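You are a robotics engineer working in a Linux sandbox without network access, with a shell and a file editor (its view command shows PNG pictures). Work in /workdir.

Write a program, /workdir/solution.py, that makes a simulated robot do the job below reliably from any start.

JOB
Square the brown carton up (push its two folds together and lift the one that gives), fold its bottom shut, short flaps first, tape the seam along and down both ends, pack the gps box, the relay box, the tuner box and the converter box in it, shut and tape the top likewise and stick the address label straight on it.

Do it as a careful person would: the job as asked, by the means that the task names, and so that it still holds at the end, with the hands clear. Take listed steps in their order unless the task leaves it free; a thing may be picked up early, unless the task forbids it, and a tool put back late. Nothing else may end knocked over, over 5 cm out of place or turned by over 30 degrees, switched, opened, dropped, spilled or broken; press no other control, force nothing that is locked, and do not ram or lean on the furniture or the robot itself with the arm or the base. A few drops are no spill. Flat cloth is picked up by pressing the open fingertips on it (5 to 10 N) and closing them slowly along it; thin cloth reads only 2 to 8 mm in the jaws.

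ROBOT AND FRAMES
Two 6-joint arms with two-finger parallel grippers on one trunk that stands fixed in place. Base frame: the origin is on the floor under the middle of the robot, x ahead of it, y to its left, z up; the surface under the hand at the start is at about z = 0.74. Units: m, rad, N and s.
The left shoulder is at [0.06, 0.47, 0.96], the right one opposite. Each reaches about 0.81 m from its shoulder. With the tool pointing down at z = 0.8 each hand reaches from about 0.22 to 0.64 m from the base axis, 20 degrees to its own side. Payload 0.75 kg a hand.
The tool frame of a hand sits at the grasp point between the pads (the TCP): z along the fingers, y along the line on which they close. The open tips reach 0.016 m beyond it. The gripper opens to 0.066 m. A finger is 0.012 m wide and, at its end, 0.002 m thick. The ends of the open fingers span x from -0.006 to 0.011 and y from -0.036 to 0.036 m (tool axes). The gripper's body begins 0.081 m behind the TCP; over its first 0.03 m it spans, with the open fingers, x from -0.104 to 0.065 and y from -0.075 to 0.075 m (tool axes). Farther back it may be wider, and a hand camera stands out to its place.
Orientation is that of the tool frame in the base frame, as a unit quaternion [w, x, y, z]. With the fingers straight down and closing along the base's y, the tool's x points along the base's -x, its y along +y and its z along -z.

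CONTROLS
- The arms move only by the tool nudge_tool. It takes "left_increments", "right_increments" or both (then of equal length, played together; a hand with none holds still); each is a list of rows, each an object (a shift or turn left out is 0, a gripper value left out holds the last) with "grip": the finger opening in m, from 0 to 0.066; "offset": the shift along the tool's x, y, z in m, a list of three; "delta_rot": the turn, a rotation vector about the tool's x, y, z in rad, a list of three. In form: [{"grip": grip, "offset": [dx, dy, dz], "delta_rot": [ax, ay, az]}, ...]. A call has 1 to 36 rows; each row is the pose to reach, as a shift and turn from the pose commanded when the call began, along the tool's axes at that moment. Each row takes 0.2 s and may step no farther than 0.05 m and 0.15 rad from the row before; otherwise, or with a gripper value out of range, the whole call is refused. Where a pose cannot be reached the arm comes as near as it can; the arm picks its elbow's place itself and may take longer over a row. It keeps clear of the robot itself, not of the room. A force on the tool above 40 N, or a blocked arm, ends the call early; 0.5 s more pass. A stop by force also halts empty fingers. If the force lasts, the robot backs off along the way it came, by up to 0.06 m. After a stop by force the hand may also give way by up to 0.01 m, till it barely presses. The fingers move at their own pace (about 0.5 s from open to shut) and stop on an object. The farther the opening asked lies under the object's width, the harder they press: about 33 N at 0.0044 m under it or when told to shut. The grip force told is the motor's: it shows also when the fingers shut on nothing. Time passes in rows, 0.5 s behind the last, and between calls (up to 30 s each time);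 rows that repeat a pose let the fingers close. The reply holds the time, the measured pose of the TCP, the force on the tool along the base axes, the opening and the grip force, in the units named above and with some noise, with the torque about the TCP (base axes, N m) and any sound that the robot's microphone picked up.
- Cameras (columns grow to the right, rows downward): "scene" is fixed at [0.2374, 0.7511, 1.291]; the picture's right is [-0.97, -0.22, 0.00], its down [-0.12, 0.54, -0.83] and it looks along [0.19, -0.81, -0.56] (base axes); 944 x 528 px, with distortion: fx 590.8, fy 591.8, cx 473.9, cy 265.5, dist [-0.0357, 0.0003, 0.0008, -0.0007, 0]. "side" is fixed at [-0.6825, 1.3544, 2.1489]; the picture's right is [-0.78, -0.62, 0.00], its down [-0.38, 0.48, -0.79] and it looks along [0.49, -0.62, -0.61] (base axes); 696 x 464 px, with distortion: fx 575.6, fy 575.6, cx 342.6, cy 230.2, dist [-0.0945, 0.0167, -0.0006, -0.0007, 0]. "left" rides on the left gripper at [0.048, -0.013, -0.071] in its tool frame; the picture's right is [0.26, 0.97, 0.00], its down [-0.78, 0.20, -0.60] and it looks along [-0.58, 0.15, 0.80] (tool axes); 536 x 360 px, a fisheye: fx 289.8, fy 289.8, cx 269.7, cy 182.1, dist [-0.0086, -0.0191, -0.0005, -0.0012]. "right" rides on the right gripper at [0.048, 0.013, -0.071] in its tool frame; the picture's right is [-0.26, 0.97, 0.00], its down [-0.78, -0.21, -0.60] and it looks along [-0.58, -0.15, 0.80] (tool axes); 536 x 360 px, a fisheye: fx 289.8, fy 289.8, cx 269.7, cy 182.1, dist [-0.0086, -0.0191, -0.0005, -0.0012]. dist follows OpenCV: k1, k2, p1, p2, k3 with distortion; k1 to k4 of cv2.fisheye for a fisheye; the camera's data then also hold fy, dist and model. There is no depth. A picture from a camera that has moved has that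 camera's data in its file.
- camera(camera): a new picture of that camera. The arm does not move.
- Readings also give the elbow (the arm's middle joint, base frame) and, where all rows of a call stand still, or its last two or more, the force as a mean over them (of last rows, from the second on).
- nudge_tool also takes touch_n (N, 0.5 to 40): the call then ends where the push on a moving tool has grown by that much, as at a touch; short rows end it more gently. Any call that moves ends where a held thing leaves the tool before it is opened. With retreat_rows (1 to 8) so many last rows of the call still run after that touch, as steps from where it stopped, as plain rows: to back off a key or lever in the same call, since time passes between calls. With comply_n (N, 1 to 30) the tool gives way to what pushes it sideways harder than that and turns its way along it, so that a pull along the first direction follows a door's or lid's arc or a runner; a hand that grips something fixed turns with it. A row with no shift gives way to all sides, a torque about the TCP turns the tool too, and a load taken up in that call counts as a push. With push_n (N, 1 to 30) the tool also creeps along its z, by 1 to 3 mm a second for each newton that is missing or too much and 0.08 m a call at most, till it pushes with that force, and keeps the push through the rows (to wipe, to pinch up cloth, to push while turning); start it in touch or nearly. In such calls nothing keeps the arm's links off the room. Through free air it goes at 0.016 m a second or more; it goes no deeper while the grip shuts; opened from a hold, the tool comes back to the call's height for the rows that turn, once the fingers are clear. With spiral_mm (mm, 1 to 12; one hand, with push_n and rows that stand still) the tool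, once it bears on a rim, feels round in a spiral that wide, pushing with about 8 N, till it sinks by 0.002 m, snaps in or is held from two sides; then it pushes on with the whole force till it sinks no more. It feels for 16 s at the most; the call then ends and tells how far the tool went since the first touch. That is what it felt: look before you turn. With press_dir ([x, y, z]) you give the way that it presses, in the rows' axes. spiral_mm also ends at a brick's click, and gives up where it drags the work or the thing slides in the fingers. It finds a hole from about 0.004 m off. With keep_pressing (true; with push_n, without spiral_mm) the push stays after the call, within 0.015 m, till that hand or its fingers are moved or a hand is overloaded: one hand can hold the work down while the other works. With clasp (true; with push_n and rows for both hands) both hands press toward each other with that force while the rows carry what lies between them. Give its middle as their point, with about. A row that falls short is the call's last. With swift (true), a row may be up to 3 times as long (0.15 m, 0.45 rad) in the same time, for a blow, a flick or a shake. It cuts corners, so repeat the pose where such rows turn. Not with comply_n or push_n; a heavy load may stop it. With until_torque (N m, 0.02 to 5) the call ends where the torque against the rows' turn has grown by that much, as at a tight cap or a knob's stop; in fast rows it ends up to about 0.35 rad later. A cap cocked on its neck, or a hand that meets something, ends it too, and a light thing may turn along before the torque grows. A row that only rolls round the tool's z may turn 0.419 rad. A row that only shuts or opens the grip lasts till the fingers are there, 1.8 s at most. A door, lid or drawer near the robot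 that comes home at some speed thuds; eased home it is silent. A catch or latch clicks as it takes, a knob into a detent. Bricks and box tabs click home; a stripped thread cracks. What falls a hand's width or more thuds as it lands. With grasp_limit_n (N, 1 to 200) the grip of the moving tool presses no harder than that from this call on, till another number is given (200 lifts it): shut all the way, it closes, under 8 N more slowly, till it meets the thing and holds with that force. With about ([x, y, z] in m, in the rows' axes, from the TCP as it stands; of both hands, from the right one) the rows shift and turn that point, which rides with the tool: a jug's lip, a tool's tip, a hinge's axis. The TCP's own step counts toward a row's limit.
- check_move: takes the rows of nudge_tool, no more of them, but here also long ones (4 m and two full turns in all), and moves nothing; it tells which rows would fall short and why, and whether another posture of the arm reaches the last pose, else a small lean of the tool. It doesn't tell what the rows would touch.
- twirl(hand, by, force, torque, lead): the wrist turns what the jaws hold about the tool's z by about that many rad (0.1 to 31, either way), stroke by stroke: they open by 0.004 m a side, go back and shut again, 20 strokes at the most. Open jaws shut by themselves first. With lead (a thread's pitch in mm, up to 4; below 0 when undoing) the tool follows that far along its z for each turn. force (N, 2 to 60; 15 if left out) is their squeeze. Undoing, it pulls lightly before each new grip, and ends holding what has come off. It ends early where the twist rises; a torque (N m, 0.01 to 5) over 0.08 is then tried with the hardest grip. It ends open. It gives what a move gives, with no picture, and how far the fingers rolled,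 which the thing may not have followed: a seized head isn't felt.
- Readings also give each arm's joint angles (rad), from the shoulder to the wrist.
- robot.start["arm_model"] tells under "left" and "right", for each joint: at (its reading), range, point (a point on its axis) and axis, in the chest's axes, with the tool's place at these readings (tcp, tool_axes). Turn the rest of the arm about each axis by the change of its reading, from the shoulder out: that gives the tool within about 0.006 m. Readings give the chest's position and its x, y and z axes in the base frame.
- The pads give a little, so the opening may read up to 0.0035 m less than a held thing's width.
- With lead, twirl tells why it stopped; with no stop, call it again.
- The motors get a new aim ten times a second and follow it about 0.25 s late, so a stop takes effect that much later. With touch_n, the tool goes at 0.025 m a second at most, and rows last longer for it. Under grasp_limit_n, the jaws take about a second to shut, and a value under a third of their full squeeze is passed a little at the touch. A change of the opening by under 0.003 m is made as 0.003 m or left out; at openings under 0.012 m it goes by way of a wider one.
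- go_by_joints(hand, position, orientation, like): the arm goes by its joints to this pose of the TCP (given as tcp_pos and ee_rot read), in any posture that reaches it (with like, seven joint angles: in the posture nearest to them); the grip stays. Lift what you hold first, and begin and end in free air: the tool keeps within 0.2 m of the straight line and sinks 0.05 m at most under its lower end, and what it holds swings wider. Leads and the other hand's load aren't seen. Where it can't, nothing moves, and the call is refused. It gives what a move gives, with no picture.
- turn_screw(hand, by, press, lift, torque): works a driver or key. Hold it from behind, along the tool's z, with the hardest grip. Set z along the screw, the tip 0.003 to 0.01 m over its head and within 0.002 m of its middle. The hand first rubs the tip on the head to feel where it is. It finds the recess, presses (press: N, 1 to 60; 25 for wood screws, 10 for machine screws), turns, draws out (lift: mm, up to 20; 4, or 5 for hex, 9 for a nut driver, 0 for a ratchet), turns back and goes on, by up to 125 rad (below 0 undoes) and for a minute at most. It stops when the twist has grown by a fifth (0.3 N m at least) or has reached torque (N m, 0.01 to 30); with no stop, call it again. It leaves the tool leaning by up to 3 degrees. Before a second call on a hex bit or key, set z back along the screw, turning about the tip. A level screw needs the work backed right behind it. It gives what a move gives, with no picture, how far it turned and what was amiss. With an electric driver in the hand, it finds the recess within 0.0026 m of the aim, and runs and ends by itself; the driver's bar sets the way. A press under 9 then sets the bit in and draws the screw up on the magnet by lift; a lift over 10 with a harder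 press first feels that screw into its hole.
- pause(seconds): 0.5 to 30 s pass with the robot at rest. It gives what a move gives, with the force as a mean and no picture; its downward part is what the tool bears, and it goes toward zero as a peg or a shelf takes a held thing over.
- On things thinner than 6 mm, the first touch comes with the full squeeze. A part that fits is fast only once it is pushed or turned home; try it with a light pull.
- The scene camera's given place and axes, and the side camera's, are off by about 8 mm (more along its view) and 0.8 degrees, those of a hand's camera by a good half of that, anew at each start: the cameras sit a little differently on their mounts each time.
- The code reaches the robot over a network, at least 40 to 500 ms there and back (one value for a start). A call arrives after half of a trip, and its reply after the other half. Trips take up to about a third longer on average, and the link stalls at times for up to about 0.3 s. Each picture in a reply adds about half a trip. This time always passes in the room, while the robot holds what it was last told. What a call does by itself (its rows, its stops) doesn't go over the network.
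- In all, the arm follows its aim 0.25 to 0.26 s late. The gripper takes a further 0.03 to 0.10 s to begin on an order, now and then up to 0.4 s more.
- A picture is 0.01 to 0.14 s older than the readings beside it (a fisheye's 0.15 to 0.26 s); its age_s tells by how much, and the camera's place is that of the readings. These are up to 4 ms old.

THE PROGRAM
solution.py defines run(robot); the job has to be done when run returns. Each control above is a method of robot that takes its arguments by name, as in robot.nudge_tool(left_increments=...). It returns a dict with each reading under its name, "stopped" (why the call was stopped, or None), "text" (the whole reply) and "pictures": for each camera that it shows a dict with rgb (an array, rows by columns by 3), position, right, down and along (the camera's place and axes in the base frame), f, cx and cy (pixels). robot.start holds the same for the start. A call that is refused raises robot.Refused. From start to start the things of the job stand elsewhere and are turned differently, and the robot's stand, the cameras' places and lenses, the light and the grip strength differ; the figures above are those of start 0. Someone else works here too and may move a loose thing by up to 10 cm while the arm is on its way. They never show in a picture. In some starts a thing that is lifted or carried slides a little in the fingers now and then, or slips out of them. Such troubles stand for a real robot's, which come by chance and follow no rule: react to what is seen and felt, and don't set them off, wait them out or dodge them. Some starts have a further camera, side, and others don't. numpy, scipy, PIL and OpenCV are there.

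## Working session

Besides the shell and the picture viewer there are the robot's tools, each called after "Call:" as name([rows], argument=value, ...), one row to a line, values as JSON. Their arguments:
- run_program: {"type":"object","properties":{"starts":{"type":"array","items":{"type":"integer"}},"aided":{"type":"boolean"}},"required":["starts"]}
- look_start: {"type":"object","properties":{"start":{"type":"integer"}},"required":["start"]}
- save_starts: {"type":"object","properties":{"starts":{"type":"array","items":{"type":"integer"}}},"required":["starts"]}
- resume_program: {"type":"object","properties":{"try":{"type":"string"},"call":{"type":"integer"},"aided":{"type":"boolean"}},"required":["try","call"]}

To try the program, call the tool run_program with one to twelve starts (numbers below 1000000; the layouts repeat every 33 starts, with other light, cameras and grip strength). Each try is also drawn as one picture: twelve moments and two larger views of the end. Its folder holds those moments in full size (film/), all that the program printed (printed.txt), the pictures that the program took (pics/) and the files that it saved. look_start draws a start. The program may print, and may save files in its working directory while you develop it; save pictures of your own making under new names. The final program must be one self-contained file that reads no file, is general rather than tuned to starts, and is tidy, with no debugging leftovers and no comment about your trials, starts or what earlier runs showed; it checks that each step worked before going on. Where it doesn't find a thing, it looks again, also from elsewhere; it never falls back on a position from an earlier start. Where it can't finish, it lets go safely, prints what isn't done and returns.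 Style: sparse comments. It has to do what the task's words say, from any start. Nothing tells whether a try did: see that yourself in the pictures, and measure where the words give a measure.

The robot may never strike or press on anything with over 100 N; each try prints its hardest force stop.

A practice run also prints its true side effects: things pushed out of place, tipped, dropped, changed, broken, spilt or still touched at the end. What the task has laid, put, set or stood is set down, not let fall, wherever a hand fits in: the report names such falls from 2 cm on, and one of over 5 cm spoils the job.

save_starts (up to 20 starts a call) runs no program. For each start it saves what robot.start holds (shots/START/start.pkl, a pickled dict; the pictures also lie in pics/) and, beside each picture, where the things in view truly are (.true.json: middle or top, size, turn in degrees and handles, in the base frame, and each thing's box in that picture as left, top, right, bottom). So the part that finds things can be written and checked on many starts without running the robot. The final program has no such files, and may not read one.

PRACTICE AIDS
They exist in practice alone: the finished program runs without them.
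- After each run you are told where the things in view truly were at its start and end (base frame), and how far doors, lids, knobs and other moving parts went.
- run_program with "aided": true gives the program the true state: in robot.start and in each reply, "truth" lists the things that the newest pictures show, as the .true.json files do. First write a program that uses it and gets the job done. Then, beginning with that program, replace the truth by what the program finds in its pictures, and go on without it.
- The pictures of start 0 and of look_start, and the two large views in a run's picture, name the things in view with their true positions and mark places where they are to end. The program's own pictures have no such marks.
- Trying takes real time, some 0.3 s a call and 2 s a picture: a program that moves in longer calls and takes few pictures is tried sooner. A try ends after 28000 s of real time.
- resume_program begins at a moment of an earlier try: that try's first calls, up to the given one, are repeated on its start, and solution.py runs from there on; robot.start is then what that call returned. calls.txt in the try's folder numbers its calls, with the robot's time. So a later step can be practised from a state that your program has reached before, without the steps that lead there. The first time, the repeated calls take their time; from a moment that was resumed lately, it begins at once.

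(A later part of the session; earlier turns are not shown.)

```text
truly, at the start (base frame, m): brown carton middle [0.449, 0.025, 0.742], turned -98.0 degrees; gps box middle [0.54, 0.367, 0.76], turned 146.0 degrees; brown carton inside top [0.405, 0.031, 0.818], turned -98.0 degrees; relay box middle [0.461, 0.412, 0.757], turned 146.0 degrees; tuner box middle [0.473, 0.264, 0.756], turned 146.0 degrees; converter box middle [0.392, 0.311, 0.762], turned 146.0 degrees; address label middle [0.358, -0.545, 0.815], turned -102.0 degrees; brown carton back bottom flap middle [0.341, -0.112, 0.751], turned to 0.0 degrees (shut 90.0, open 0.0); brown carton front bottom flap middle [0.361, 0.037, 0.742], turned to 0.0 degrees (shut 90.0, open 0.0); brown carton back wall middle [0.429, -0.123, 0.751], turned to 178.0 degrees (shut 90.0, open 0.0); brown carton left bottom flap middle [0.37, 0.071, 0.748], turned to 0.0 degrees (shut 90.0, open 0.0); brown carton right bottom flap middle [0.341, -0.147, 0.744], turned to -0.0 degrees (shut 90.0, open 0.0); brown carton left wall middle [0.454, 0.06, 0.748], turned to 2.0 degrees (shut 90.0, open 0.0); brown carton back top flap middle [0.517, -0.135, 0.751], turned to 0.0 degrees (shut 90.0, open 0.0); brown carton front top flap middle [0.537, 0.014, 0.742], turned to 0.0 degrees (shut 90.0, open 0.0); brown carton left top flap middle [0.538, 0.049, 0.748], turned to 0.0 degrees (shut 90.0, open 0.0)
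truly, at the end (base frame, m): brown carton middle [0.446, -0.005, 0.792], turned -45.0 degrees; gps box middle [0.42, -0.031, 0.759], turned -134.0 degrees; brown carton inside top [0.392, -0.059, 0.748], turned -45.0 degrees; relay box middle [0.362, 0.005, 0.76], turned 135.0 degrees; tuner box middle [0.439, -0.087, 0.759], turned 135.0 degrees; converter box middle [0.411, -0.035, 0.793], turned 136.0 degrees; address label middle [0.41, -0.036, 0.845], turned 45.0 degrees; brown carton left top flap middle [0.337, -0.006, 0.839], turned to 90.4 degrees (shut 90.0, open 0.0); brown carton back top flap middle [0.361, -0.083, 0.843], turned to 90.1 degrees (shut 90.0, open 0.0); brown carton left wall middle [0.31, 0.022, 0.792], turned to 92.1 degrees (shut 90.0, open 0.0); brown carton front top flap middle [0.419, -0.032, 0.843], turned to 90.3 degrees (shut 90.0, open 0.0); brown carton back wall middle [0.334, -0.11, 0.792], turned to 87.9 degrees (shut 90.0, open 0.0); brown carton right top flap middle [0.443, -0.108, 0.838], turned to 91.1 degrees (shut 90.0, open 0.0); brown carton left bottom flap middle [0.337, -0.006, 0.745], turned to 89.7 degrees (shut 90.0, open 0.0); brown carton right wall middle [0.469, -0.136, 0.792], turned to 92.1 degrees (shut 90.0, open 0.0); brown carton back bottom flap middle [0.361, -0.083, 0.742], turned to 90.0 degrees (shut 90.0, open 0.0)
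truly, parts that move: brown carton back bottom flap turns from 90 (shut) to 0 (open) degrees: 0 at the start, 0 to 90.4 on the way, 90 at the end; brown carton front bottom flap turns from 90 (shut) to 0 (open) degrees: 0 at the start, -0.5 to 90.4 on the way, 90 at the end; brown carton back wall turns from 90 (shut) to 0 (open) degrees: 178 at the start, 45 to 178 on the way, 87.9 at the end; brown carton left bottom flap turns from 90 (shut) to 0 (open) degrees: 0 at the start, -0.5 to 148.6 on the way, 89.7 at the end; brown carton right bottom flap turns from 90 (shut) to 0 (open) degrees: -0 at the start, -0.6 to 149 on the way, 89.7 at the end; brown carton left wall turns from 90 (shut) to 0 (open) degrees: 2 at the start, 2 to 135 on the way, 92.1 at the end; brown carton back top flap turns from 90 (shut) to 0 (open) degrees: 0 at the start, -0.3 to 90.4 on the way, 90.1 at the end; brown carton front top flap turns from 90 (shut) to 0 (open) degrees: 0 at the start, -1.7 to 90.4 on the way, 90.3 at the end
```

```bash
cd /workdir; ls; wc -l core.py see.py cal.py fit.py model.py job.py; cat lg
```

```text
aid.py
aid_old.py
an1.py
an2.py
an3.py
an4.py
an5.py
ba0.py
ba1.py
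ba2.py
ba3.py
build.py
cal.py
cam.py
core.py
core_137.py
dev.py
dry.py
e1.py
e10.py
e11.py
e12.py
e13.py
e2.py
e3.py
e4.py
e5.py
e6.py
e7.py
e8.py
e9.py
final.py
fit.py
fv.py
go
insp.py
job.py
job_132.py
job_137.py
job_139.py
job_141.py
job_141b.py
job_143.py
job_old.py
kin.py
lay.py
layouts.pkl
lg
lib0.py
lib1.py
lp.py
lw
main.py
mk
mklay.py
model.py
mont.py
off.py
ol.py
pics
pl.py
pv.py
q.py
runs
see.py
shots
solution.py
st1.py
st2.py
st3.py
st4.py
st5.py
start0
t1.py
t10.py
t11.py
t12.py
t13.py
t14.py
t15.py
t16.py
t17.py
t2.py
t3.py
t4.py
t5.py
t6.py
t7.py
t8.py
t9.py
tl
v
x.py
zc.py
  370 core.py
   52 see.py
   80 cal.py
  136 fit.py
  201 model.py
  832 job.py
 1671 total
#!/bin/bash
# lg RUN START 'regex' : compact log lines
grep -E "$3" runs/$1_start$2/log.txt | sed 's/ F[-0-9]*,[-0-9]*,[-0-9]*//g; s/ \[[0-9]* t[0-9]*\]//; s/  */ /g; s/\. / /g' | cut -c1-${W:-90} | tr '\n' ';' | cut -c1-${C:-1500}; echo
```

```bash
cd /workdir; cat job.py | sed -n 1,520p
```

```text
# ----------------------------------------------------------------- looking

def vantage(hand, spot, back=0.17, turn=0):
    """The tool's pose that puts a spot in the middle of what its camera sees past the fingers."""
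    way = (spot - SHOULDER[hand])[:2]
    nearest = 0.22 + 0.11 * max(unit(way)[1], 0) * (hand == "right")  # Folded up more, its elbow would meet the wall.
    back, azimuth = np.clip(back, norm(way) - 0.5, norm(way) - nearest), heading(way) + turn * SIDE[hand]
    return tips_at(spot + Rz(azimuth) @ vec(-back, 0, 0.21), pointing(azimuth, 24 + heading((back + 0.07, 0.28))))


def rise(b, spot, *hands, back=0.17, turn=0):
    b.swing(flips=dict.fromkeys(hands, 1), **{h: Way(vantage(h, spot, back, turn), OPEN) for h in hands})


def seek(b, hopes, *hands, back=0.17, turn=35):
    """Looks from above, and then from elsewhere, until one of the hopes is seen."""
    spot = middle(*next(iter(hopes.items())))
    for farther, higher, aside in ((0, 0, 0), (0.04, 0.04, 15), (0.08, 0.02, -12)):
        rise(b, spot + UP * higher, *hands, back=back + farther, turn=aside)
        b.views = look(b, *hands)
        name, F = find(b.views, hopes, 0.13 + farther, turn + 500 * farther)
        if name:
            return name, F
    raise Failed("the %s is not to be seen" % next(iter(hopes)))


def confirm(b, name, near, *hands):
    """Looks from where the hands are. Gives the thing's pose if it has not been moved."""
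    seen = find(look(b, *hands), {name: near}, 0.1, 20)[1]
    return seen if seen is not None and np.all(np.less(gap(seen, near), (0.02, 0.12))) else None


def approach(b, name, near, hands, stance, turn=35, refine=True):
    """Takes a stance over a thing and looks again from there, as it may have been moved meanwhile."""
    for _ in range(4):
        near = seek(b, {name: near}, *hands, turn=turn)[1]
        stance(near)
        seen = confirm(b, name, near, *hands)
        if seen is not None:
            return seen if refine else near
        b.move(**{h: shifted(b.arm[h].goal, UP * 0.06) for h in hands})
    raise Failed("the %s does not stay where it was seen" % name)


def inspect(b, hopes, hands=HANDS, back=0.17):
    """Finds the carton, and tells in which of the states it is."""
    state, b.carton = seek(b, hopes, *hands, back=back)
    show(b, 'seen ' + state)  #D
    return state


def let_go(b):
    """Puts back what a hand still carries, frees what the fingers pinch, and draws both hands back and up."""
    for _ in range(3):
        if b.put_back:
            with suppress(Failed):
                b.put_back()
                b.put_back = None
    b.put_back, b.right.burden, b.right.working = None, None, vec(0, 0, TIP)
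    for h, arm in b.arm.items():
        b.sync(h)
    b.move(hold=3, squeeze=200, **{h: Way(arm.at, min(arm.width + 0.02, OPEN)) for h, arm in b.arm.items()})
    for h, arm in b.arm.items():
        with suppress(Failed):
            if arm.at[2, 3] < 1.02:
                b.move(speed=0.06, **{h: shifted(arm.goal @ pose((0, 0, -0.04)), UP * 0.03)})
                b.move(speed=0.1, **{h: shifted(arm.goal, UP * (1.02 - arm.goal[2, 3]))})


@contextmanager
def guarded(b):
    try:
        yield
    except Failed as trouble:
        print("Letting go:", trouble)
        let_go(b)


def advance(b, before, after, step, tries=3):
    """Repeats a step until the carton is seen in the state that it leads to."""
    for attempt in range(tries):
        expected = b.carton
        with guarded(b):
            expected = step(attempt)
        if inspect(b, {after: expected, before: b.carton}) == after:
            return
    raise Failed("no %s came of the %s" % (after, before))


def clearance(discs, F, low, high):
    local = apply(inv(F), discs * vec(1, 1, 0))[:, :2]
    return (norm(local - np.clip(local, low, high), axis=1) - discs[:, 2]).min()


def together(ways):
    return {h: [way[h] for way in ways] for h in HANDS}


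# ---------------------------------------------------------------- squaring

CORNER = vec(0.0105, 0, TIP)


def corner_at(F, p, R, side=0.0, grip=0, push=NO_PUSH):
    """Puts the camera-side corner of the finger ends at p; all in the frame F."""
    return Way(F @ pose(vec(*p) - R @ (CORNER + vec(0, side, 0)), R), grip, F[:3, :3] @ push)


def room_for_flat(discs):
    """Where the flat carton lies well in reach with room for a finger at each fold."""
    def merit(place):
        x, y, yaw = place
        F = pose((x, y, TABLE), Rz(yaw))
        room = min(clearance(discs, F, (-0.126, -0.26), (0.126, 0.11)), clearance(discs, F, (-0.02, -0.3), (0.02, 0.13)))
        return min(room, 0.012) - 0.15 * abs(x - 0.445) - 0.05 * abs(y - 0.03) - 0.0004 * abs(yaw)
    x, y, yaw = max(product(np.arange(0.425, 0.49, 0.01), np.arange(-0.06, 0.1, 0.005), range(-12, 20, 4)), key=merit)
    return pose((x, y, TABLE), Rz(yaw))


def hover(b, ways):
    """Brings the hands over the flat carton, and follows it if it is then not seen there."""
    for _ in range(4):
        b.swing(flips=dict.fromkeys(HANDS, 1), **{h: way._replace(grip=OPEN) for h, way in ways(b.carton).items()})
        seen = confirm(b, "flat carton", b.carton, *HANDS)
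        if seen is not None:
            b.carton = seen
            return seen
        inspect(b, {"flat carton": b.carton})
    raise Failed("the flat carton does not stay where it was seen")


def drag(b, goal):
    def fingers(F, z, press=0):
        return {h: Way(F @ tips_at(vec(0, y, z), pointing(90 * SIDE[h], 81, 180)), 0, -UP * press)
                for h, y in (("left", 0.08), ("right", -0.2))}
    for _ in range(3):
        far, turn = gap(b.carton, goal)
        if far < 0.012 and turn < 0.06:
            return
        C = hover(b, lambda F: fingers(F, 0.13))
        beyond = shifted(goal, 0.008 * unit(goal[:3, 3] - C[:3, 3]))
        b.move(**fingers(C, 0.03))
        b.move(speed=0.05, **together([fingers(C, 0.01), fingers(C, 0.008, 7)]))
        b.move(speed=0.07, **together([fingers(beyond, 0.008, 7), fingers(goal, 0.008, 7), fingers(goal, 0.012)]))
        show(b, 'dragged')  #D
        b.move(**fingers(goal, 0.06))
        inspect(b, {"flat carton": goal})


def square(b, attempt):
    """The left hand stops one fold while the right pushes the other and leads it up and over."""
    drag(b, room_for_flat(b.discs))
    left, right, foot = b.left, b.right, 0.012

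    def stop(F, y, z, pitch=78.5, push=NO_PUSH):
        return corner_at(F, (0, y, z), pointing(-90, pitch, 180), push=push)

    # The hand leans so that, with one finger on the table, the other meets the fold just under its upper layer.
    def lead(F, y, z, pitch=78, push=NO_PUSH):
        return corner_at(F, (0.005, y, z), Ry((-9.5, -11, -8)[attempt % 3]) @ pointing(90, pitch, 170), foot, 0.02, push)

    def corner(arm):
        return apply(inv(C) @ arm.at, CORNER + vec(0, foot * (arm is right), 0))

    def arc(a, force, slid=0.0, pitch=78, slant=1.0, up=0.0):
        return lead(C, y + 0.15 * (1 - cos(a)) - slid, z + 0.15 * sin(a) - 0.005 + 0.003 * min(a / 45, 1) + up, pitch,
                    vec(0, cos(a * slant), -sin(a * slant)) * force)

    def back(a, force, slid, pitch, up=0.0):
        return stop(C, 0.116 - slid - up * cos(a), 0.007 + up * sin(a), pitch, vec(0, -force, 0))

    def roof(a, force=0, up=0.0):
        return corner_at(C, (0, -0.15 * cos(a) - slid, low + 0.012 + 0.15 * sin(a) + up), pointing(-70, 60, 180), push=-UP * force)

    def span():
        return norm(corner(right) - corner(left))

    C = hover(b, lambda F: dict(left=stop(F, 0.116, 0.13), right=lead(F, -0.268, 0.13)))
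    b.move(left=stop(C, 0.116, 0.02), right=lead(C, -0.268, 0.025))
    b.move(speed=0.04, left=stop(C, 0.116, 0, push=-UP * 6), right=lead(C, -0.268, 0.006, push=-UP * 4))
    for h, force in zip(HANDS, (6, 4)):
        b.bear(h, -UP * force, 0.008)
    low, z = corner(left)[2], corner(right)[2]
    b.move(speed=0.03, right=[lead(C, -0.268, z + 0.002), lead(C, -0.25, z + 0.002, push=vec(0, 3, 0))]); show(b, 'close up low %.1f touch %.1f up %.1f' % (low * 1000, z * 1000, (corner(right)[2] - z) * 1000))
    b.move(speed=0.03, right=lead(C, corner(right)[1], z, push=vec(0, 4, -4)))
    (_, y, z), flat = corner(right), span(); show(b, 'down %.1f y %.0f span %.0f' % (z * 1000, y * 1000, flat * 1000))
    b.move(speed=0.025, right=[lead(C, y, z, push=vec(0, 8, -1)), arc(12, 8, slant=0)]); show(b, 'lift %.1f' % ((flat - span()) * 1000))
    for a in (12, 28) if flat - span() < 0.018 else ():
        if a == 12:
            flat = span()
        b.move(speed=0.04, hold=2, right=arc(a, 20, slant=0.5), left=stop(C, 0.116, low, push=vec(0, -8.4, -5)))
        show(b, 'push %.1f' % ((flat - span()) * 1000))  #D
    if not 0.006 < flat - span() < 0.018 and not DRY:
        b.move(speed=0.05, right=lead(C, y - 0.004, z + 0.008), left=stop(C, 0.118, 0.006))
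        b.move(right=lead(C, y - 0.004, 0.12), left=stop(C, 0.118, 0.12))
        return C @ pose((0.1255, 0, 0))
    slid = np.clip(C[1, 3] + 0.045, 0, 0.12)
    b.move(speed=0.06, right=[arc(30, 7), arc(40, 7, slid / 3), arc(50, 7, slid / 1.5), arc(60, 8, slid, 77), arc(72, 12, slid, 75), arc(84, 17, slid, 75)],
           left=[back(30, 6, 0, 75), back(40, 7, slid / 3, 73), back(50, 7, slid / 1.5, 73), back(60, 7, slid, 70), back(72, 6, slid, 64, 0.005),
                 back(84, 4, slid, 57, 0.02)]); show(b, 'arc84')

    # The creases spring back, so the left hand presses the walls on well past upright.
    b.move(speed=0.1, left=stop(C, 0.15 - slid, 0.05, 57), right=arc(96, 17, slid, 75)); show(b, 'arc96')
    b.move(left=[stop(C, 0.175 - slid, 0.19, 57), roof(96, up=0.025)])
    b.move(speed=0.06, left=[roof(96), roof(96, 15)]); show(b, 'roof')
    b.move(speed=0.06, left=[roof(104, 15), roof(112, 15)], right=[arc(104, 14, slid, 75), arc(112, 8, slid, 75)]); show(b, 'arc108')
    b.move(right=[arc(110, 0, slid, 75), arc(100, 0, slid + 0.06, 75, up=0.08)])
    b.move(speed=0.08, hold=15, left=[roof(124, 10), roof(135, 6)]); show(b, 'arc135')
    b.move(speed=0.08, left=[roof(135), roof(120, up=0.005), roof(100, up=0.03)])
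    b.move(left=roof(110, up=0.08))
    return C @ pose((0.1255, -slid, 0))


# ----------------------------------------------------------------- turning

def pinch(K, pitch, grip=None, back=0.0, press=0):
    """Both hands at the short flaps."""
    R = pointing(0, pitch)
    return {h: Way(K @ pose(vec(0, -SIDE[h] * 0.11, 0) - back * R[:, 2], R), grip, -UP * press) for h in HANDS}


def nip(b, ways):
    b.move(hold=5, squeeze=20, **ways); show(b, 'pinched %.1f %.1f' % (b.left.width * 1000, b.right.width * 1000))
    if not all(0.001 < arm.width < 0.008 for arm in b.arm.values()) and not DRY:
        raise Failed("the fingers missed a flap")


def stand_up(b, goal, length):
    """Takes the lying carton by its near short flaps and turns it up over its far edge."""
    start, end = b.carton, goal @ pose((-0.078, 0, 0))

    def flaps(F, tilt):
        return F @ pose(Ry(tilt) @ vec(-length, 0, 0.078))

    def carried(t):
        F = shifted(blend(start, end, np.clip(1.25 * t - 0.25, 0, 1)), UP * 0.025 * min(1, 4 * t))
        return pinch(flaps(F, (105 - low) * t), low + (105 - low) * t)

    # The flatter the hands begin, the farther they can turn it; near the robot its platform is in their way.
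    lying = flaps(start, 0)
    low = np.interp(lying[0, 3] - 0.11 * abs(lying[1, 0]), (0.28, 0.32), (46, 31))
    b.swing(**pinch(shifted(lying, UP * 0.1), 48, 0.05, 0.07))
    b.move(**pinch(lying, 48, back=0.05))
    b.settle(*HANDS)
    b.move(speed=0.08, **together([pinch(lying, 48, back=0.01), pinch(lying, low)]))
    nip(b, pinch(lying, low, 0))
    b.move(speed=0.1, **together([carried(t) for t in np.arange(1, 9) / 8])); show(b, 'carried')
    b.move(speed=0.04, **pinch(flaps(end, 105 - low), 105, press=4)); show(b, 'foot')
    b.move(speed=0.06, squeeze=8, **together([pinch(flaps(end, tilt), pitch, press=4) for tilt, pitch in
                                               zip(np.linspace(105 - low, 90, 4), (105, 104, 100, 94))])); show(b, 'rolled')
    b.move(**pinch(flaps(end, 90), 92))
    b.move(hold=3, squeeze=200, **pinch(flaps(end, 90), 88, 0.04))
    b.move(**pinch(flaps(end, 90), 70, back=0.06))
    return goal


def swivel(b, yaw):
    """Between open fingers at its short walls, slides the standing carton away from the table's edge and turns it."""
    start = b.carton
    out = start @ pose((0, -np.clip((0.415 - start[0, 3]) / start[1, 0], 0, 0.05), 0))
    goal = pose((out[0, 3], -0.07, TABLE), Rz(yaw))

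    def cage(F, half, z=0.115, squeeze=0):
        return {h: corner_at(F, (0, -s * half, z), pointing(90 * s, 45), grip=OPEN, push=vec(0, s * squeeze, 0))
                for h, s in SIDE.items()}
    b.swing(**cage(start, 0.14, 0.22))
    b.move(**cage(start, 0.13))
    b.move(speed=0.06, **together([cage(F, 0.11, squeeze=3) for F in (start, start, *(blend(out, goal, t / 3) for t in range(4)))]))
    b.move(speed=0.06, **cage(goal, 0.14))
    b.move(**cage(goal, 0.15, 0.22))
    return goal


def lay_down(b):
    """Clasps the standing carton between the finger ends, about which it swings on to its side."""
    if heading(b.carton[:3, 0]) > 25:
        inspect(b, {"taped bottom": swivel(b, 12)})
    start, end = b.carton @ pose((0.078, 0, 0)), pose((0.325, -0.04, TABLE), Rz(5))
    back = np.clip(start[0, 3] - 0.312, 0.1, 0.122)

    def clasp(F, tilt, lift=0.0, half=0.112, squeeze=0.0, press=0.0):
        K, ways = F @ pose(Ry(tilt) @ vec(-back, 0, 0.1315) + UP * lift), {}
        for h, s in SIDE.items():
            R = Ry(min(tilt, 60) - 15) @ pointing(90 * s, 8)
            ways[h] = Way(K @ pose(vec(0, -s * half, 0) - R @ vec(-0.0055, 0, TIP), R), 0, s * squeeze * K[:3, 1] - UP * press)
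        return ways

    b.swing(flips={"left": -1, "right": 1}, **clasp(start, 0, 0.12, 0.15))
    b.move(**clasp(start, 0, 0, 0.135))
    b.settle(*HANDS)
    b.move(speed=0.05, **together([clasp(start, 0), clasp(start, 0, squeeze=8)])); show(b, 'clasped')
    b.move(speed=0.1, **together([clasp(blend(start, end, t), 62 * t, 0.02, squeeze=8) for t in np.linspace(0, 1, 6)])); show(b, 'turned')
    b.move(speed=0.06, **together([clasp(end, a, squeeze=6, press=1.5) for a in (62, 72, 81, 90)]))
    b.move(speed=0.05, **together([clasp(end, 90), clasp(end, 90, half=0.14)]))
    b.move(**clasp(end, 90, 0.13, 0.16))
    return end @ pose((0.18, 0, 0))


def carry(b, state, goal, rim):
    """Moves the standing carton by its upright short flaps."""
    def flaps(F, up=0.0, grip=None, back=0.0):
        K = F @ pose((0.012, 0, rim + 0.0575 + up))
        return {h: pinch(K, 74 - 12 * s, grip, back)[h] for h, s in SIDE.items()}
    for _ in range(4):
        start = expected = b.carton
        with guarded(b):
            b.swing(**flaps(start, 0.01, 0.056, 0.05))
            b.settle(*HANDS)
            b.move(speed=0.08, **together([flaps(start, back=0.04), flaps(start)]))
            nip(b, flaps(start, grip=0))
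            b.move(speed=0.08, **together([flaps(blend(start, goal, t), 0.015) for t in np.linspace(0, 1, 4)]))
            b.move(speed=0.05, **flaps(goal))
            b.move(hold=3, squeeze=200, **flaps(goal, grip=0.04))
            b.move(**flaps(goal, back=0.045))
            expected = goal
        inspect(b, {state: expected})
        far, turn = gap(b.carton, goal)
        if far < 0.025 and turn < 0.14:
            return
    raise Failed("the %s does not come to its place" % state)


# ----------------------------------------------------------------- folding

SPAN = 0.052
HOLD = pose((0, 0.065, 0), Rz(-30))


def fold_shorts(b, rim):
    """Both at once, so that the carton stays put, and so far in that they spring back to level."""
    B = shifted(b.carton, UP * rim)

    def shorts(a, r, force=0.0, up=0.0):
        y, z = 0.11 - r * sin(a) + 0.002 * cos(a), -0.0035 + r * cos(a) + 0.002 * sin(a) + up
        pitch, skew = np.interp(a, (100, 150), (42, 70)), np.interp(a, (42, 90), (25, 0))
        return {h: corner_at(B, (0, -s * y, z), pointing(azimuth, pitch), push=vec(0, s * cos(a), -sin(a)) * force)
                for (h, s), azimuth in zip(SIDE.items(), (-90, 90 - skew))}

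    # Until the flaps brace it, the carton buckles sideways under a slow push; so it begins briskly and high up.
    b.swing(**shorts(-35, 0.09, up=0.07))
    b.move(**shorts(-36, 0.072))
    b.settle(*HANDS)
    b.move(**together([shorts(a, np.interp(a, (16, 60, 90, 150), (0.06, 0.05, 0.05, 0.025)), np.interp(a, (-10, 16, 90, 155), (0, 2.9, 4, 9)))
                       for a in (-10, 16, 42, *range(60, 141, 15), 155)])); show(b, 'shorts in')
    deep = min(b.left.lag[2], b.right.lag[2]) > -0.0085
    b.take(b.robot.pause(seconds=12))
    b.move(**together([shorts(120, 0.03), shorts(80, 0.047), shorts(20, 0.11), shorts(0, 0.14)]))
    return deep


def tuck(b, rim, gaping, tucked):
    for _ in range(4):
        deep = False
        with guarded(b):
            deep = fold_shorts(b, rim)
        state = inspect(b, dict.fromkeys((tucked, gaping), b.carton))
        if deep and state == tucked:
            return
    if state != tucked:
        raise Failed("the short flaps do not stay down")


def astride(B, z, force=0):
    """The left hand's open fingers, one on each long flap, with its camera looking along the seam."""
    return corner_at(B, (0, 0.06, z), pointing(-102, 36 if B[2, 3] < TABLE + 0.14 else 41), 0, SPAN, -UP * force)


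def fold_longs(b, rim):
    """Each hand hooks one long flap down; the left then holds both."""
    B = shifted(b.carton, UP * rim)

    def longs(a, force=0.0, up=0.0, out=0.0):
        slope, lap = min(18, 90 - a), np.interp(a, (0, 70), (0.02, 0.035))
        x = 0.075 - 0.075 * sin(a) + 0.002 * cos(a) + lap * cos(slope)
        z = 0.075 * cos(a) + 0.002 * sin(a) - lap * sin(slope) + up
        return {h: corner_at(B @ pose(R=Rz(turn)), (x, -0.06 - out, z), pointing(60, 24), 0.002,
                             push=vec(-sin(slope), 0, -cos(slope)) * force) for h, turn in (("left", 180), ("right", 0))}

    # The left wrist will be nearly straight, so it is bent from the first the way that keeps it off its limits.
    over = rim == BOTTOM and any(0 < q[3] < 2.8 for q in b.left.postures(longs(0)["left"].pose, 1))
    b.swing(flips={"left": 1 if over else -1}, **longs(0, up=0.05, out=0.015))
    b.move(**longs(0, up=0.015))
    b.settle(*HANDS)
    for part in (((0, 2), (10, 5), (22, 7)), ((35, 7), (50, 6)), ((65, 6), (80, 9), (90, 12))):
        b.move(speed=0.08, **together([longs(a, force) for a, force in part]))
    show(b, '90')  #D
    near = (-SPAN / 2 - 0.002, 0, 0.003)
    b.move(speed=0.08, left=[corner_at(B @ HOLD, near, pointing(-90, *turn), push=-UP * 11) for turn in ((35, 0), (38, 12))])
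    b.move(speed=0.02, left=corner_at(B @ HOLD, near, pointing(-90, 38, 12), near[0], SPAN, -UP * 11))
    b.move(speed=0.05, left=[astride(B, 0.003, 12), astride(B, 0.003, 24)])
    b.move(right=[longs(90, up=0.02)["right"], longs(90, up=0.08, out=0.04)["right"]]); show(b, 'held %.1f' % (b.left.lag[2] * 1000))
    if b.left.lag[2] < -0.012:
        raise Failed("the long flaps do not lie flat")


# ------------------------------------------------------------------ taping

def gun_turn(azimuth, dip, up=90):
    return Rz(azimuth) @ Ry(dip) @ Rx(up)


def rolled(home, t, lean=0):
    """The gun is too heavy to be lifted lying, so it is drawn near and rolled up on its nose first."""
    R = gun_turn(heading(home[:3, 0]) - 25 * t * t, 55 * t ** 0.8, lean + (90 - lean) * t)
    flat, place = abs(R[2, 2]), home[:2, 3]
    place = place + (np.clip(place, (0, -0.42), (0.63, 0)) - place) * min(t / 0.3, 1)
    return pose((*place, TABLE + 0.029 * flat + 0.0125 * np.sqrt(1 - flat ** 2)), R)


ROLLING, HANDLE = (0.05, 0.15, 0.3, 0.45, 0.6, 0.75, 0.9, 1), 0.023


def hanging(home):
    return pose(rolled(home, 1)[:3, 3] + vec(-0.08, 0, 0.11), gun_turn(-50, 90))


def over_gun(home, up, lean=14):
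    return home @ GRASP @ pose(R=Rx(lean)) @ pose((0, 0, -up))


def least_lean(b):
    """The forearm cannot roll right round, so the tool has to lean out of the arm's plane."""
    return 1 + next((a for a in range(3, 20) if any(q[3] < 0 for q in b.right.postures(rolled(b.gun, 0, a) @ b.held, -1))), 20)


def fetch_gun(b, rim):
    right = b.right

    def stance(F):
        b.swing(flips={"right": -1}, right=over_gun(F, 0.18))
        b.move(right=Way(over_gun(F, 0.1), 0.055))
        b.settle("right")
    b.gun, b.held = approach(b, "tape gun", b.gun, ["right"], stance), GRASP
    lean = least_lean(b)
    b.move(speed=0.08, right=over_gun(b.gun, 0, lean))
    b.move(hold=5, squeeze=200, right=Way(right.goal, 0)); show(b, 'gripped %.1f %.1f lean %d' % (right.width * 1000, right.squeeze, lean))
    if not right.holds(HANDLE) and not DRY:
        raise Failed("the fingers missed the tape gun")
    b.put_back = partial(return_gun, b, rim)
    b.move(speed=0.1, right=[rolled(b.gun, t, lean) @ GRASP for t in ROLLING])
    right.trim, right.burden, right.working = np.zeros(6), (3.5, apply(inv(GRASP), (-0.115, 0.05, 0))), inv(GRASP)[:3, 3]

    # Taken aslant, the handle sits on two corners until a twist seats it between the pads.
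    nose, width = rolled(b.gun, 1) @ pose(R=Rz(15)) @ GRASP, right.width; gs(b, 'nose', 0)
    for force in (5, 7.5, 10, 12.5):
        b.move(speed=0.06, right=Way(nose, push=-UP * force)); gs(b, 'seat', 0)
        if right.width > min(width, 0.0222) + 0.0008:
            break
    b.move(right=[nose, hanging(b.gun) @ GRASP]); gs(b, 'hang', 0); show(b, 'gun up')


def return_gun(b, rim):
    right, lean, way = b.right, least_lean(b), [0]
    if not right.holds(HANDLE) and not DRY:
        return
    if right.burden:
        gun, high = right.at @ inv(b.held), b.carton @ pose((0, -0.14, rim + 0.07), gun_turn(-90, 90))
        if norm(gun[:2, 3] - b.carton[:2, 3]) < 0.2:
            b.move(right=[shifted(right.at, UP * max(high[2, 3] - gun[2, 3], 0) - 0.01 * gun[:3, 0]), high @ b.held])
        b.move(right=[hanging(b.gun) @ b.held, shifted(rolled(b.gun, 1), UP * 0.03) @ b.held])
        b.move(speed=0.06, right=shifted(rolled(b.gun, 1), UP * 0.002) @ b.held)
        right.burden, right.working, way = None, vec(0, 0, TIP), (*ROLLING[-2::-1], 0)
    b.move(speed=0.1, right=[rolled(b.gun, t, lean) @ b.held for t in way]); show(b, 'lying', ['right'])
    b.move(speed=0.05, hold=3, right=Way(shifted(right.goal, -UP * 0.002), 0.055))
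    b.put_back = None
    b.move(right=[over_gun(b.gun, 0.06), over_gun(b.gun, 0.18)])
    rise(b, middle("tape gun", b.gun), "right")


def heard(b, sound):
    return str(b.reply.get("heard", "")).count(sound)


def sight(b, shut, way):
    """Sees, with the right hand come this way, how the seam runs and how the gun lies to it."""
    b.move(speed=0.1, right=way)
    view, = look(b, "left")
    seen = find([view], {shut: b.carton}, 0.012, 4)[1]
    if seen is not None:
        D = inv(b.carton) @ seen
        b.carton = b.carton @ pose((D[0, 3], 0, 0), D[:3, :3])
    view.base = b.right.at
    b.held = find_held(view, b.held)


def tape(b, rim, shut):
    """Up the right end, along the seam and down the left end, where the blade cuts it."""
    right, pitch = b.right, np.interp(b.right.squeeze, (22, 28), (18, 0)) * (rim == TOP)

    def lid():
        return shifted(b.carton, UP * rim)

    def roller(y, z, dip, along=0.0, up=0.0, pitch=0.0):
        gun = pose((0, 0, -0.02), Ry(pitch)) @ pose((0, y, z + 0.02), gun_turn(-90, dip))
        return Way(lid() @ gun @ b.held, push=lid()[:3, :3] @ vec(0, along, up))

    # The higher the hand is over the roller, the less force it takes to wrench the handle round in the grip.
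    def on_wall(y, z, force=0.0):
        lowest, lean = (0.177 - 0.0017 * pitch, pitch) if y > 0 else (0.126, 0)
        slope = np.degrees(np.arcsin(max((lowest - rim - z) / cos(lean), 0.02) / 0.185))
        return roller(y, z, (slope if y > 0 else 180 - slope) - 10.3, -np.sign(y) * force, 0, lean)

    def place():
        return (inv(lid()) @ right.at @ inv(b.held))[:3, 3]

    def stick(y, z):
        """Presses until the tape is heard to take. Gives where the wall is, and the force to go on with."""
        for force in (3, 4.2, 5.4):
            b.move(speed=0.03, right=on_wall(y, z, force)); say('stick %.1f' % force)
            if heard(b, "rip"):
                break
        return np.clip(place()[1], y - 0.012, y + 0.012), max(force, right.squeeze / 6, 3.8)

    def aside(x, y, z, force=0):
        return corner_at(lid(), (x, y, z), pointing(-135, 35), push=-UP * force)

    def say(t): gs(b, t + ' (%d,%d)' % tuple((inv(lid()) @ right.at @ inv(b.held))[1:3, 3] * 1000), rim)  #D
    b.move(right=roller(-0.14, 0.06, 90))
```

```bash
cd /workdir; cat job.py | sed -n 520,840p
```

```text
    b.move(right=roller(-0.14, 0.06, 90))
    sight(b, shut, roller(-0.14, 0.05, 155)); say('hover')
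    b.move(right=[on_wall(-0.14, 0.03), on_wall(-0.14, -0.039)])
    b.settle("right"); say('at')
    width, (wall, force) = right.width, stick(-0.1245, -0.039)
    for z in np.arange(-0.026, 0.03, 0.013):
        b.move(speed=0.03, right=on_wall(wall, z, force)); say('up')
        if place()[2] - 17 * (right.width - width) > -0.012:
            break
    b.move(speed=0.03, right=roller(wall + 0.004, 0.026, 150, 2)); say('edge')
    sight(b, shut, [roller(-0.11, 0.028, 115), roller(-0.098, 0.026, 90)]); say('over')
    for y in (-0.096, -0.088, -0.08):
        b.move(speed=0.04, right=roller(y, 0.0145, 85, 0.5, -6)); say('land')
        if place()[2] > 0.009:
            break
        b.move(speed=0.06, right=[roller(-0.125, 0.03, 90), roller(y + 0.008, 0.028, 90)])
    b.move(speed=0.05, right=roller(-0.05, 0.0145, 82, 0, -7)); say('quarter')
    sight(b, shut, [roller(-0.005, 0.0145, 80, 0, -7), roller(-0.005, 0.0145, 80, 0, -10)]); say('along')

    # The roller holds the flaps while the left hand makes way and steadies the carton from the side.
    b.move(speed=0.05, left=[astride(lid(), 0.004), astride(lid(), 0.025)])
    b.move(left=[shifted(astride(lid(), 0.03).pose, lid()[:3, 1] * 0.02), aside(0.056, 0.07, 0.025)])
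    b.move(speed=0.06, left=aside(0.056, 0.06, 0.003, 18))
    b.move(speed=0.05, right=[roller(0, 0.0145, 78, 0, -7), roller(0.098, 0.0145, 72, 0, -6)]); say('end')
    b.move(speed=0.04, right=[roller(0.112, 0.0145, 68, 0, -3), roller(0.13, 0.025, 50), roller(0.14, 0.015, 25), on_wall(0.14, -0.006)]); say('round')
    b.settle("right")
    wall, force = stick(0.1245, -0.006)
    for z in (-0.018, -0.03, -0.042):
        b.move(speed=0.025, right=on_wall(wall, z, max(force, 6))); say('down')
    b.move(speed=0.04, right=[on_wall(wall + 0.006, -0.04), roller(wall + 0.014, -0.03, 50)]); say('off')
    b.move(speed=0.1, right=[roller(0.16, -0.02, 55), roller(0.16, 0.07, 55)]); say('cut')
    b.move(right=[roller(0.05, 0.08, 70), roller(-0.14, 0.07, 90)], left=[aside(0.056, 0.06, 0.003), aside(0.07, 0.11, 0.08)])


def tape_holds(b, rim):
    """Looks along the seam and at both ends."""
    b.swing(flips=dict.fromkeys(HANDS, 1), **{h: vantage(h, apply(b.carton, (0, -SIDE[h] * 0.05, rim - 0.03)), 0.17, turn)
                                             for h, turn in zip(HANDS, (0, 50))})
    return tape_cover(look(b, *HANDS), b.carton, rim).min() > 3.8


def hold_flaps(b, rim):
    B = shifted(b.carton, UP * rim)
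    b.swing(flips={"left": 1 if rim == BOTTOM else -1}, left=astride(B, 0.06))
    b.move(speed=0.06, left=[astride(B, 0.003), astride(B, 0.003, 24)])


def close(b, rim, gaping, end):
    tucked, ajar, shut, taped = ("%s %s" % (state, end) for state in ("tucked", "ajar", "shut", "taped"))
    carry(b, gaping, BENCH, rim)
    tuck(b, rim, gaping, tucked)
    state = tucked
    for _ in range(4):
        with guarded(b):
            (hold_flaps if state == taped else fold_longs)(b, rim)
            inspect(b, {shut: b.carton}, ["right"])
            fetch_gun(b, rim)
            tape(b, rim, shut)
            return_gun(b, rim)
        state = inspect(b, dict.fromkeys((taped, ajar, tucked), b.carton))
        if state == taped and tape_holds(b, rim):
            return
    if state != taped:
        raise Failed("the tape does not hold the %s shut" % end)
    print("Not done: the tape does not cover all of the %s's seam and ends." % end)


# ----------------------------------------------------------------- packing

# How far ahead of its middle a box is held; its place along the carton, its tilt going in, and what it comes to lie on.
PLACES = {"gps box": (0.016, -0.004, 0, 0.004), "relay box": (0.025, 0.056, 16, 0.008), "tuner box": (0.035, -0.058, -16, 0.008),
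          "converter box": (0.016, -0.004, 0, 0.036)}


def stow(b, name):
    left, (_, width, height), (ahead, place, tilt, floor) = b.left, BOXES[name].size, PLACES[name]
    hold = tips_at(vec(ahead, 0, height - 0.008), pointing(0, 64))

    def grasp(F):
        return F @ pose(R=Rz(180 * (F[:3, 0] @ (F[:3, 3] - SHOULDER["left"]) < 0))) @ hold

    def stance(F):
        if clearance(np.array([[*F[:2, 3], 0.02]]), b.carton, (-0.08, -0.11), (0.08, 0.11)) < 0:
            raise Failed("the %s is not to be seen beside the carton" % name)
        b.swing(left=grasp(F) @ pose((0, 0, -0.11)))
        b.settle("left")

    def put_back():
        if left.holds(width):
            b.move(speed=0.1, left=shifted(left.at, UP * max(S[2, 3] + 0.2 - left.at[2, 3], 0)))
            b.swing(left=shifted(S, UP * 0.2))
            b.move(speed=0.08, left=S)

    def inside(z, back=0.0):
        return b.carton @ pose((0.045 - ahead - back, place, z), Rx(tilt)) @ pose((0, 0, -height / 2)) @ hold

    b.boxes[name] = approach(b, name, b.boxes[name], ["left"], stance, 90)
    S, low = grasp(b.boxes[name]), floor + height / 2 + (0.014 if tilt else 0.002)
    b.move(speed=0.1, left=[shifted(S, UP * 0.03), S])
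    b.move(hold=5, left=Way(S, width - 0.006)); show(b, name + ' w %.1f %.1f' % (left.width * 1000, left.squeeze), ['left'])
    if not left.holds(width) and not DRY:
        raise Failed("the fingers missed the " + name)
    b.put_back = put_back
    b.move(left=[shifted(S, UP * 0.03), shifted(S, UP * 0.2)])
    if confirm(b, "open carton", b.carton, "right") is None:
        inspect(b, {"open carton": b.carton}, ["right"], 0.32)
    b.swing(left=inside(0.215, 0.02))
    b.settle("left")
    b.move(speed=0.1, left=[inside(0.13), inside(low + 0.025)])
    b.move(speed=0.05, left=inside(low)); show(b, 'low w %.1f' % (left.width * 1000), ['left'])
    if (left.lag[2] < -0.016 or not left.holds(width)) and not DRY:
        raise Failed("the %s does not go down into the carton" % name)
    b.put_back = None
    if norm(left.lag) > 0.004:
        b.move(left=left.at)
    b.move(hold=3, left=Way(left.goal, width + 0.008))
    b.move(speed=0.12, left=[inside(0.13), inside(0.22, 0.02)])


def shows_inside(b, name):
    rise(b, middle("open carton", b.carton), "left", back=0.05)
    return colour_inside(*look(b, "left"), b.carton, BOXES[name].colour) > 0.012


def pack(b, name):
    for _ in range(3):
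        stowed = False
        with guarded(b):
            rise(b, middle("open carton", b.carton), "right", back=0.32)
            stow(b, name)
            stowed = True
        inspect(b, {"open carton": b.carton})
        box_show(name)  #D
        if stowed or shows_inside(b, name):
            return
    raise Failed("the %s could not be packed" % name)


def room_for_packing(discs):
    places = [pose((0.375, y, TABLE), Rz(-5)) for y in np.arange(0.03, -0.06, -0.005)]
    return next((F for F in places if clearance(discs, F, (-0.08, -0.11), (0.08, 0.11)) > 0.02), places[-1])


# --------------------------------------------------------------- labelling

ASIDE = 0.03


def by_corner(L, pitch, up=0.0):
    """The right hand, from the side, at the label's free end."""
    R = Rx(pitch) @ pointing(-85, 0, -90)
    return L @ pose(vec(-0.047, 0.018, up) - R @ vec(0.0025, 0, TIP), R)


def take_label(b):
    def stance(L):
        b.swing(right=Way(shifted(by_corner(L, 30, 0.1), L[:3, 1] * 0.05), 0.03))
        b.move(right=shifted(by_corner(L, 30), L[:3, 1] * 0.04))
        b.settle("right")

    def put_back():
        b.swing(right=by_corner(b.label, 30, 0.12))
        b.move(speed=0.06, right=by_corner(b.label, 30))
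    b.label = approach(b, "label", b.label, ["right"], stance, refine=False)
    b.move(speed=0.05, right=by_corner(b.label, 30))
    b.move(hold=5, squeeze=200, right=Way(by_corner(b.label, 30), 0))
    b.put_back = put_back
    b.move(speed=0.06, right=[by_corner(b.label, 30, 0.04), by_corner(b.label, 30, 0.12)]); label_show('taken')


def thumb(B, hand, x, y, z, grip=0, force=0):
    s = SIDE[hand]
    return corner_at(B, (x, -s * y, z), pointing(90 * s, 36), 0, grip, -UP * force)


def stick_label(b):
    rise(b, middle("taped top", b.carton), "left", back=0.2)
    if confirm(b, "taped top", b.carton, "left") is None:
        inspect(b, {"taped top": b.carton}, ["left"], 0.2)
    B = shifted(b.carton, UP * TOP)
    L = B @ pose((ASIDE, 0, 0.0035), Rz(90))
    b.swing(right=by_corner(L, 24, 0.11))
    b.settle("right"); label_show('above', B)
    if label_near(look(b, "left"), b.right.at @ inv(by_corner(np.eye(4), 0)), 0.3) is None:
        raise Failed("the label is not in the fingers")
    b.swing(left=thumb(B, "left", 0.04, 0.1, 0.1))
    b.move(speed=0.06, right=by_corner(L, 24, 0.035))
    b.put_back = None
    b.move(speed=0.03, right=by_corner(L, 24, 0.004)); label_show('down', B)
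    b.move(left=thumb(B, "left", 0.04, 0.02, 0.03))
    b.move(speed=0.05, left=thumb(B, "left", 0.04, 0.02, 0.004, force=8))
    b.move(hold=3, right=Way(shifted(b.right.goal, UP * 0.003), 0.008))
    b.move(speed=0.04, right=shifted(b.right.goal, -B[:3, 0] * 0.05)); label_show('out', B)
    b.move(right=shifted(b.right.goal, -B[:3, 0] * 0.03 - B[:3, 1] * 0.06 + UP * 0.08),
           left=[thumb(B, "left", 0.04, 0.02, 0.004), thumb(B, "left", 0.04, 0.03, 0.03)])


def smooth_label(b):
    """Both hands stroke outward at once, so that the carton stays put."""
    B = shifted(b.carton, UP * TOP)

    def thumbs(*place):
        return {h: thumb(B, h, ASIDE, *place) for h in HANDS}
    b.swing(**thumbs(0.05, 0.08))
    for grip in (0.05, 0.016):
        b.move(**thumbs(0.017, 0.02, grip))
        b.move(speed=0.04, **together([thumbs(0.017, 0.004, grip, 6), thumbs(0.05, 0.004, grip, 6),
                                       thumbs(0.05, 0.004, grip), thumbs(0.05, 0.02, grip)])); label_show('wiped', B); show(b, 'wiped')
    b.move(**thumbs(0.06, 0.08))


def label_askew(b):
    """How far the label on the carton is turned from straight, if it is there."""
    inspect(b, {"taped top": b.carton})
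    place = b.carton @ pose((ASIDE, 0, TOP + 0.003), Rz(90))
    seen = label_near(b.views, place, 0)
    return None if seen is None else gap(seen, place)[1]


# ----------------------------------------------------------------- the job

BENCH = pose((0.385, -0.065, TABLE), Rz(45))


def prepare(b):
    """finding the things"""
    views = survey(b)
    if calibrate([b.left, b.right], views) < 300:
        raise Failed("the cameras show too little to calibrate the arms")
    found = {}
    for name, place, reach, turn in (("flat carton", (0.43, 0), 0.18, 45), ("tape gun", (0.66, -0.4), 0.2, 50),
                                     ("label", (0.4, -0.5), 0.17, 45), ("tray", (0.47, 0.33), 0.18, 90),
                                     *((name, (0.47, 0.33), 0.22, 90) for name in BOXES)):
        hope = {name: pose((*place, LOOKS[name].z))}
        found[name] = find(views, hope, reach, turn)[1]
        if found[name] is None:
            found[name] = seek(b, hope, "left" if place[1] > 0 else "right", turn=turn)[1]

    # The calibration leaves the height least certain, and the things on the table tell it.
    drop = UP * np.mean([F[2, 3] - LOOKS[name].z for name, F in found.items() if name != "tray"])
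    print('drop', drop[2] * 1000)  #D
    for arm in b.arm.values():
        arm.shift = arm.shift - drop
    found = {name: shifted(F, -drop) for name, F in found.items()}
    b.carton, b.gun, b.label = found["flat carton"], found["tape gun"], found["label"]
    b.boxes = {name: found[name] for name in BOXES}
    edge = [(0.09 * x, 0.125 * y, 0) for x, y in product(np.linspace(-1, 1, 9), repeat=2)]
    gun = apply(b.gun, [(-0.102, 0.06, 0), (-0.19, 0.033, 0), (-0.24, 0.033, 0), (-0.28, 0.033, 0), (-0.02, 0.02, 0)])
    b.discs = np.vstack([apply(found["tray"], edge) * vec(1, 1, 0) + UP * 0.013,
                         np.column_stack([gun[:, :2], (0.052, 0.02, 0.02, 0.02, 0.03)])])
    show(b, 'prepared')  #D


def make_square(b):
    """squaring the carton"""
    advance(b, "flat carton", "tube", partial(square, b), 6)


def make_bottom(b):
    """shutting and taping the bottom"""
    advance(b, "tube", "upturned carton", lambda attempt: stand_up(b, pose((0.39, -0.04, TABLE), Rz(18)), 0.239))
    close(b, BOTTOM, "upturned carton", "bottom")


def turn_over(b):
    """turning the carton over"""
    advance(b, "taped bottom", "lying carton", lambda attempt: lay_down(b))
    advance(b, "lying carton", "open carton", lambda attempt: stand_up(b, room_for_packing(b.discs), 0.168))


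def fill(b):
    """packing the boxes"""
    for name in BOXES:
        pack(b, name)


def make_top(b):
    """shutting and taping the top"""
    close(b, TOP, "open carton", "top")


def address(b):
    """sticking the label on"""
    for _ in range(3):
        with guarded(b):
            take_label(b)
            stick_label(b)
        if label_askew(b) is not None:
            break
    else:
        raise Failed("the label is not on the carton")
    for _ in range(2):
        with guarded(b):
            smooth_label(b)
            break
    askew = label_askew(b)
    if askew is None or askew > 0.17:
        raise Failed("the label does not sit straight")


STEPS = (prepare, make_square, make_bottom, turn_over, fill, make_top, address)


def run(robot):
    b = Bot(robot)
    for k, step in enumerate(STEPS):
        try:
            step(b)
        except Failed as trouble:
            print("Stopped: %s. Not done: %s." % (trouble, ", ".join(rest.__doc__ for rest in STEPS[k:])))
            with suppress(Failed):
                let_go(b)
            return
```

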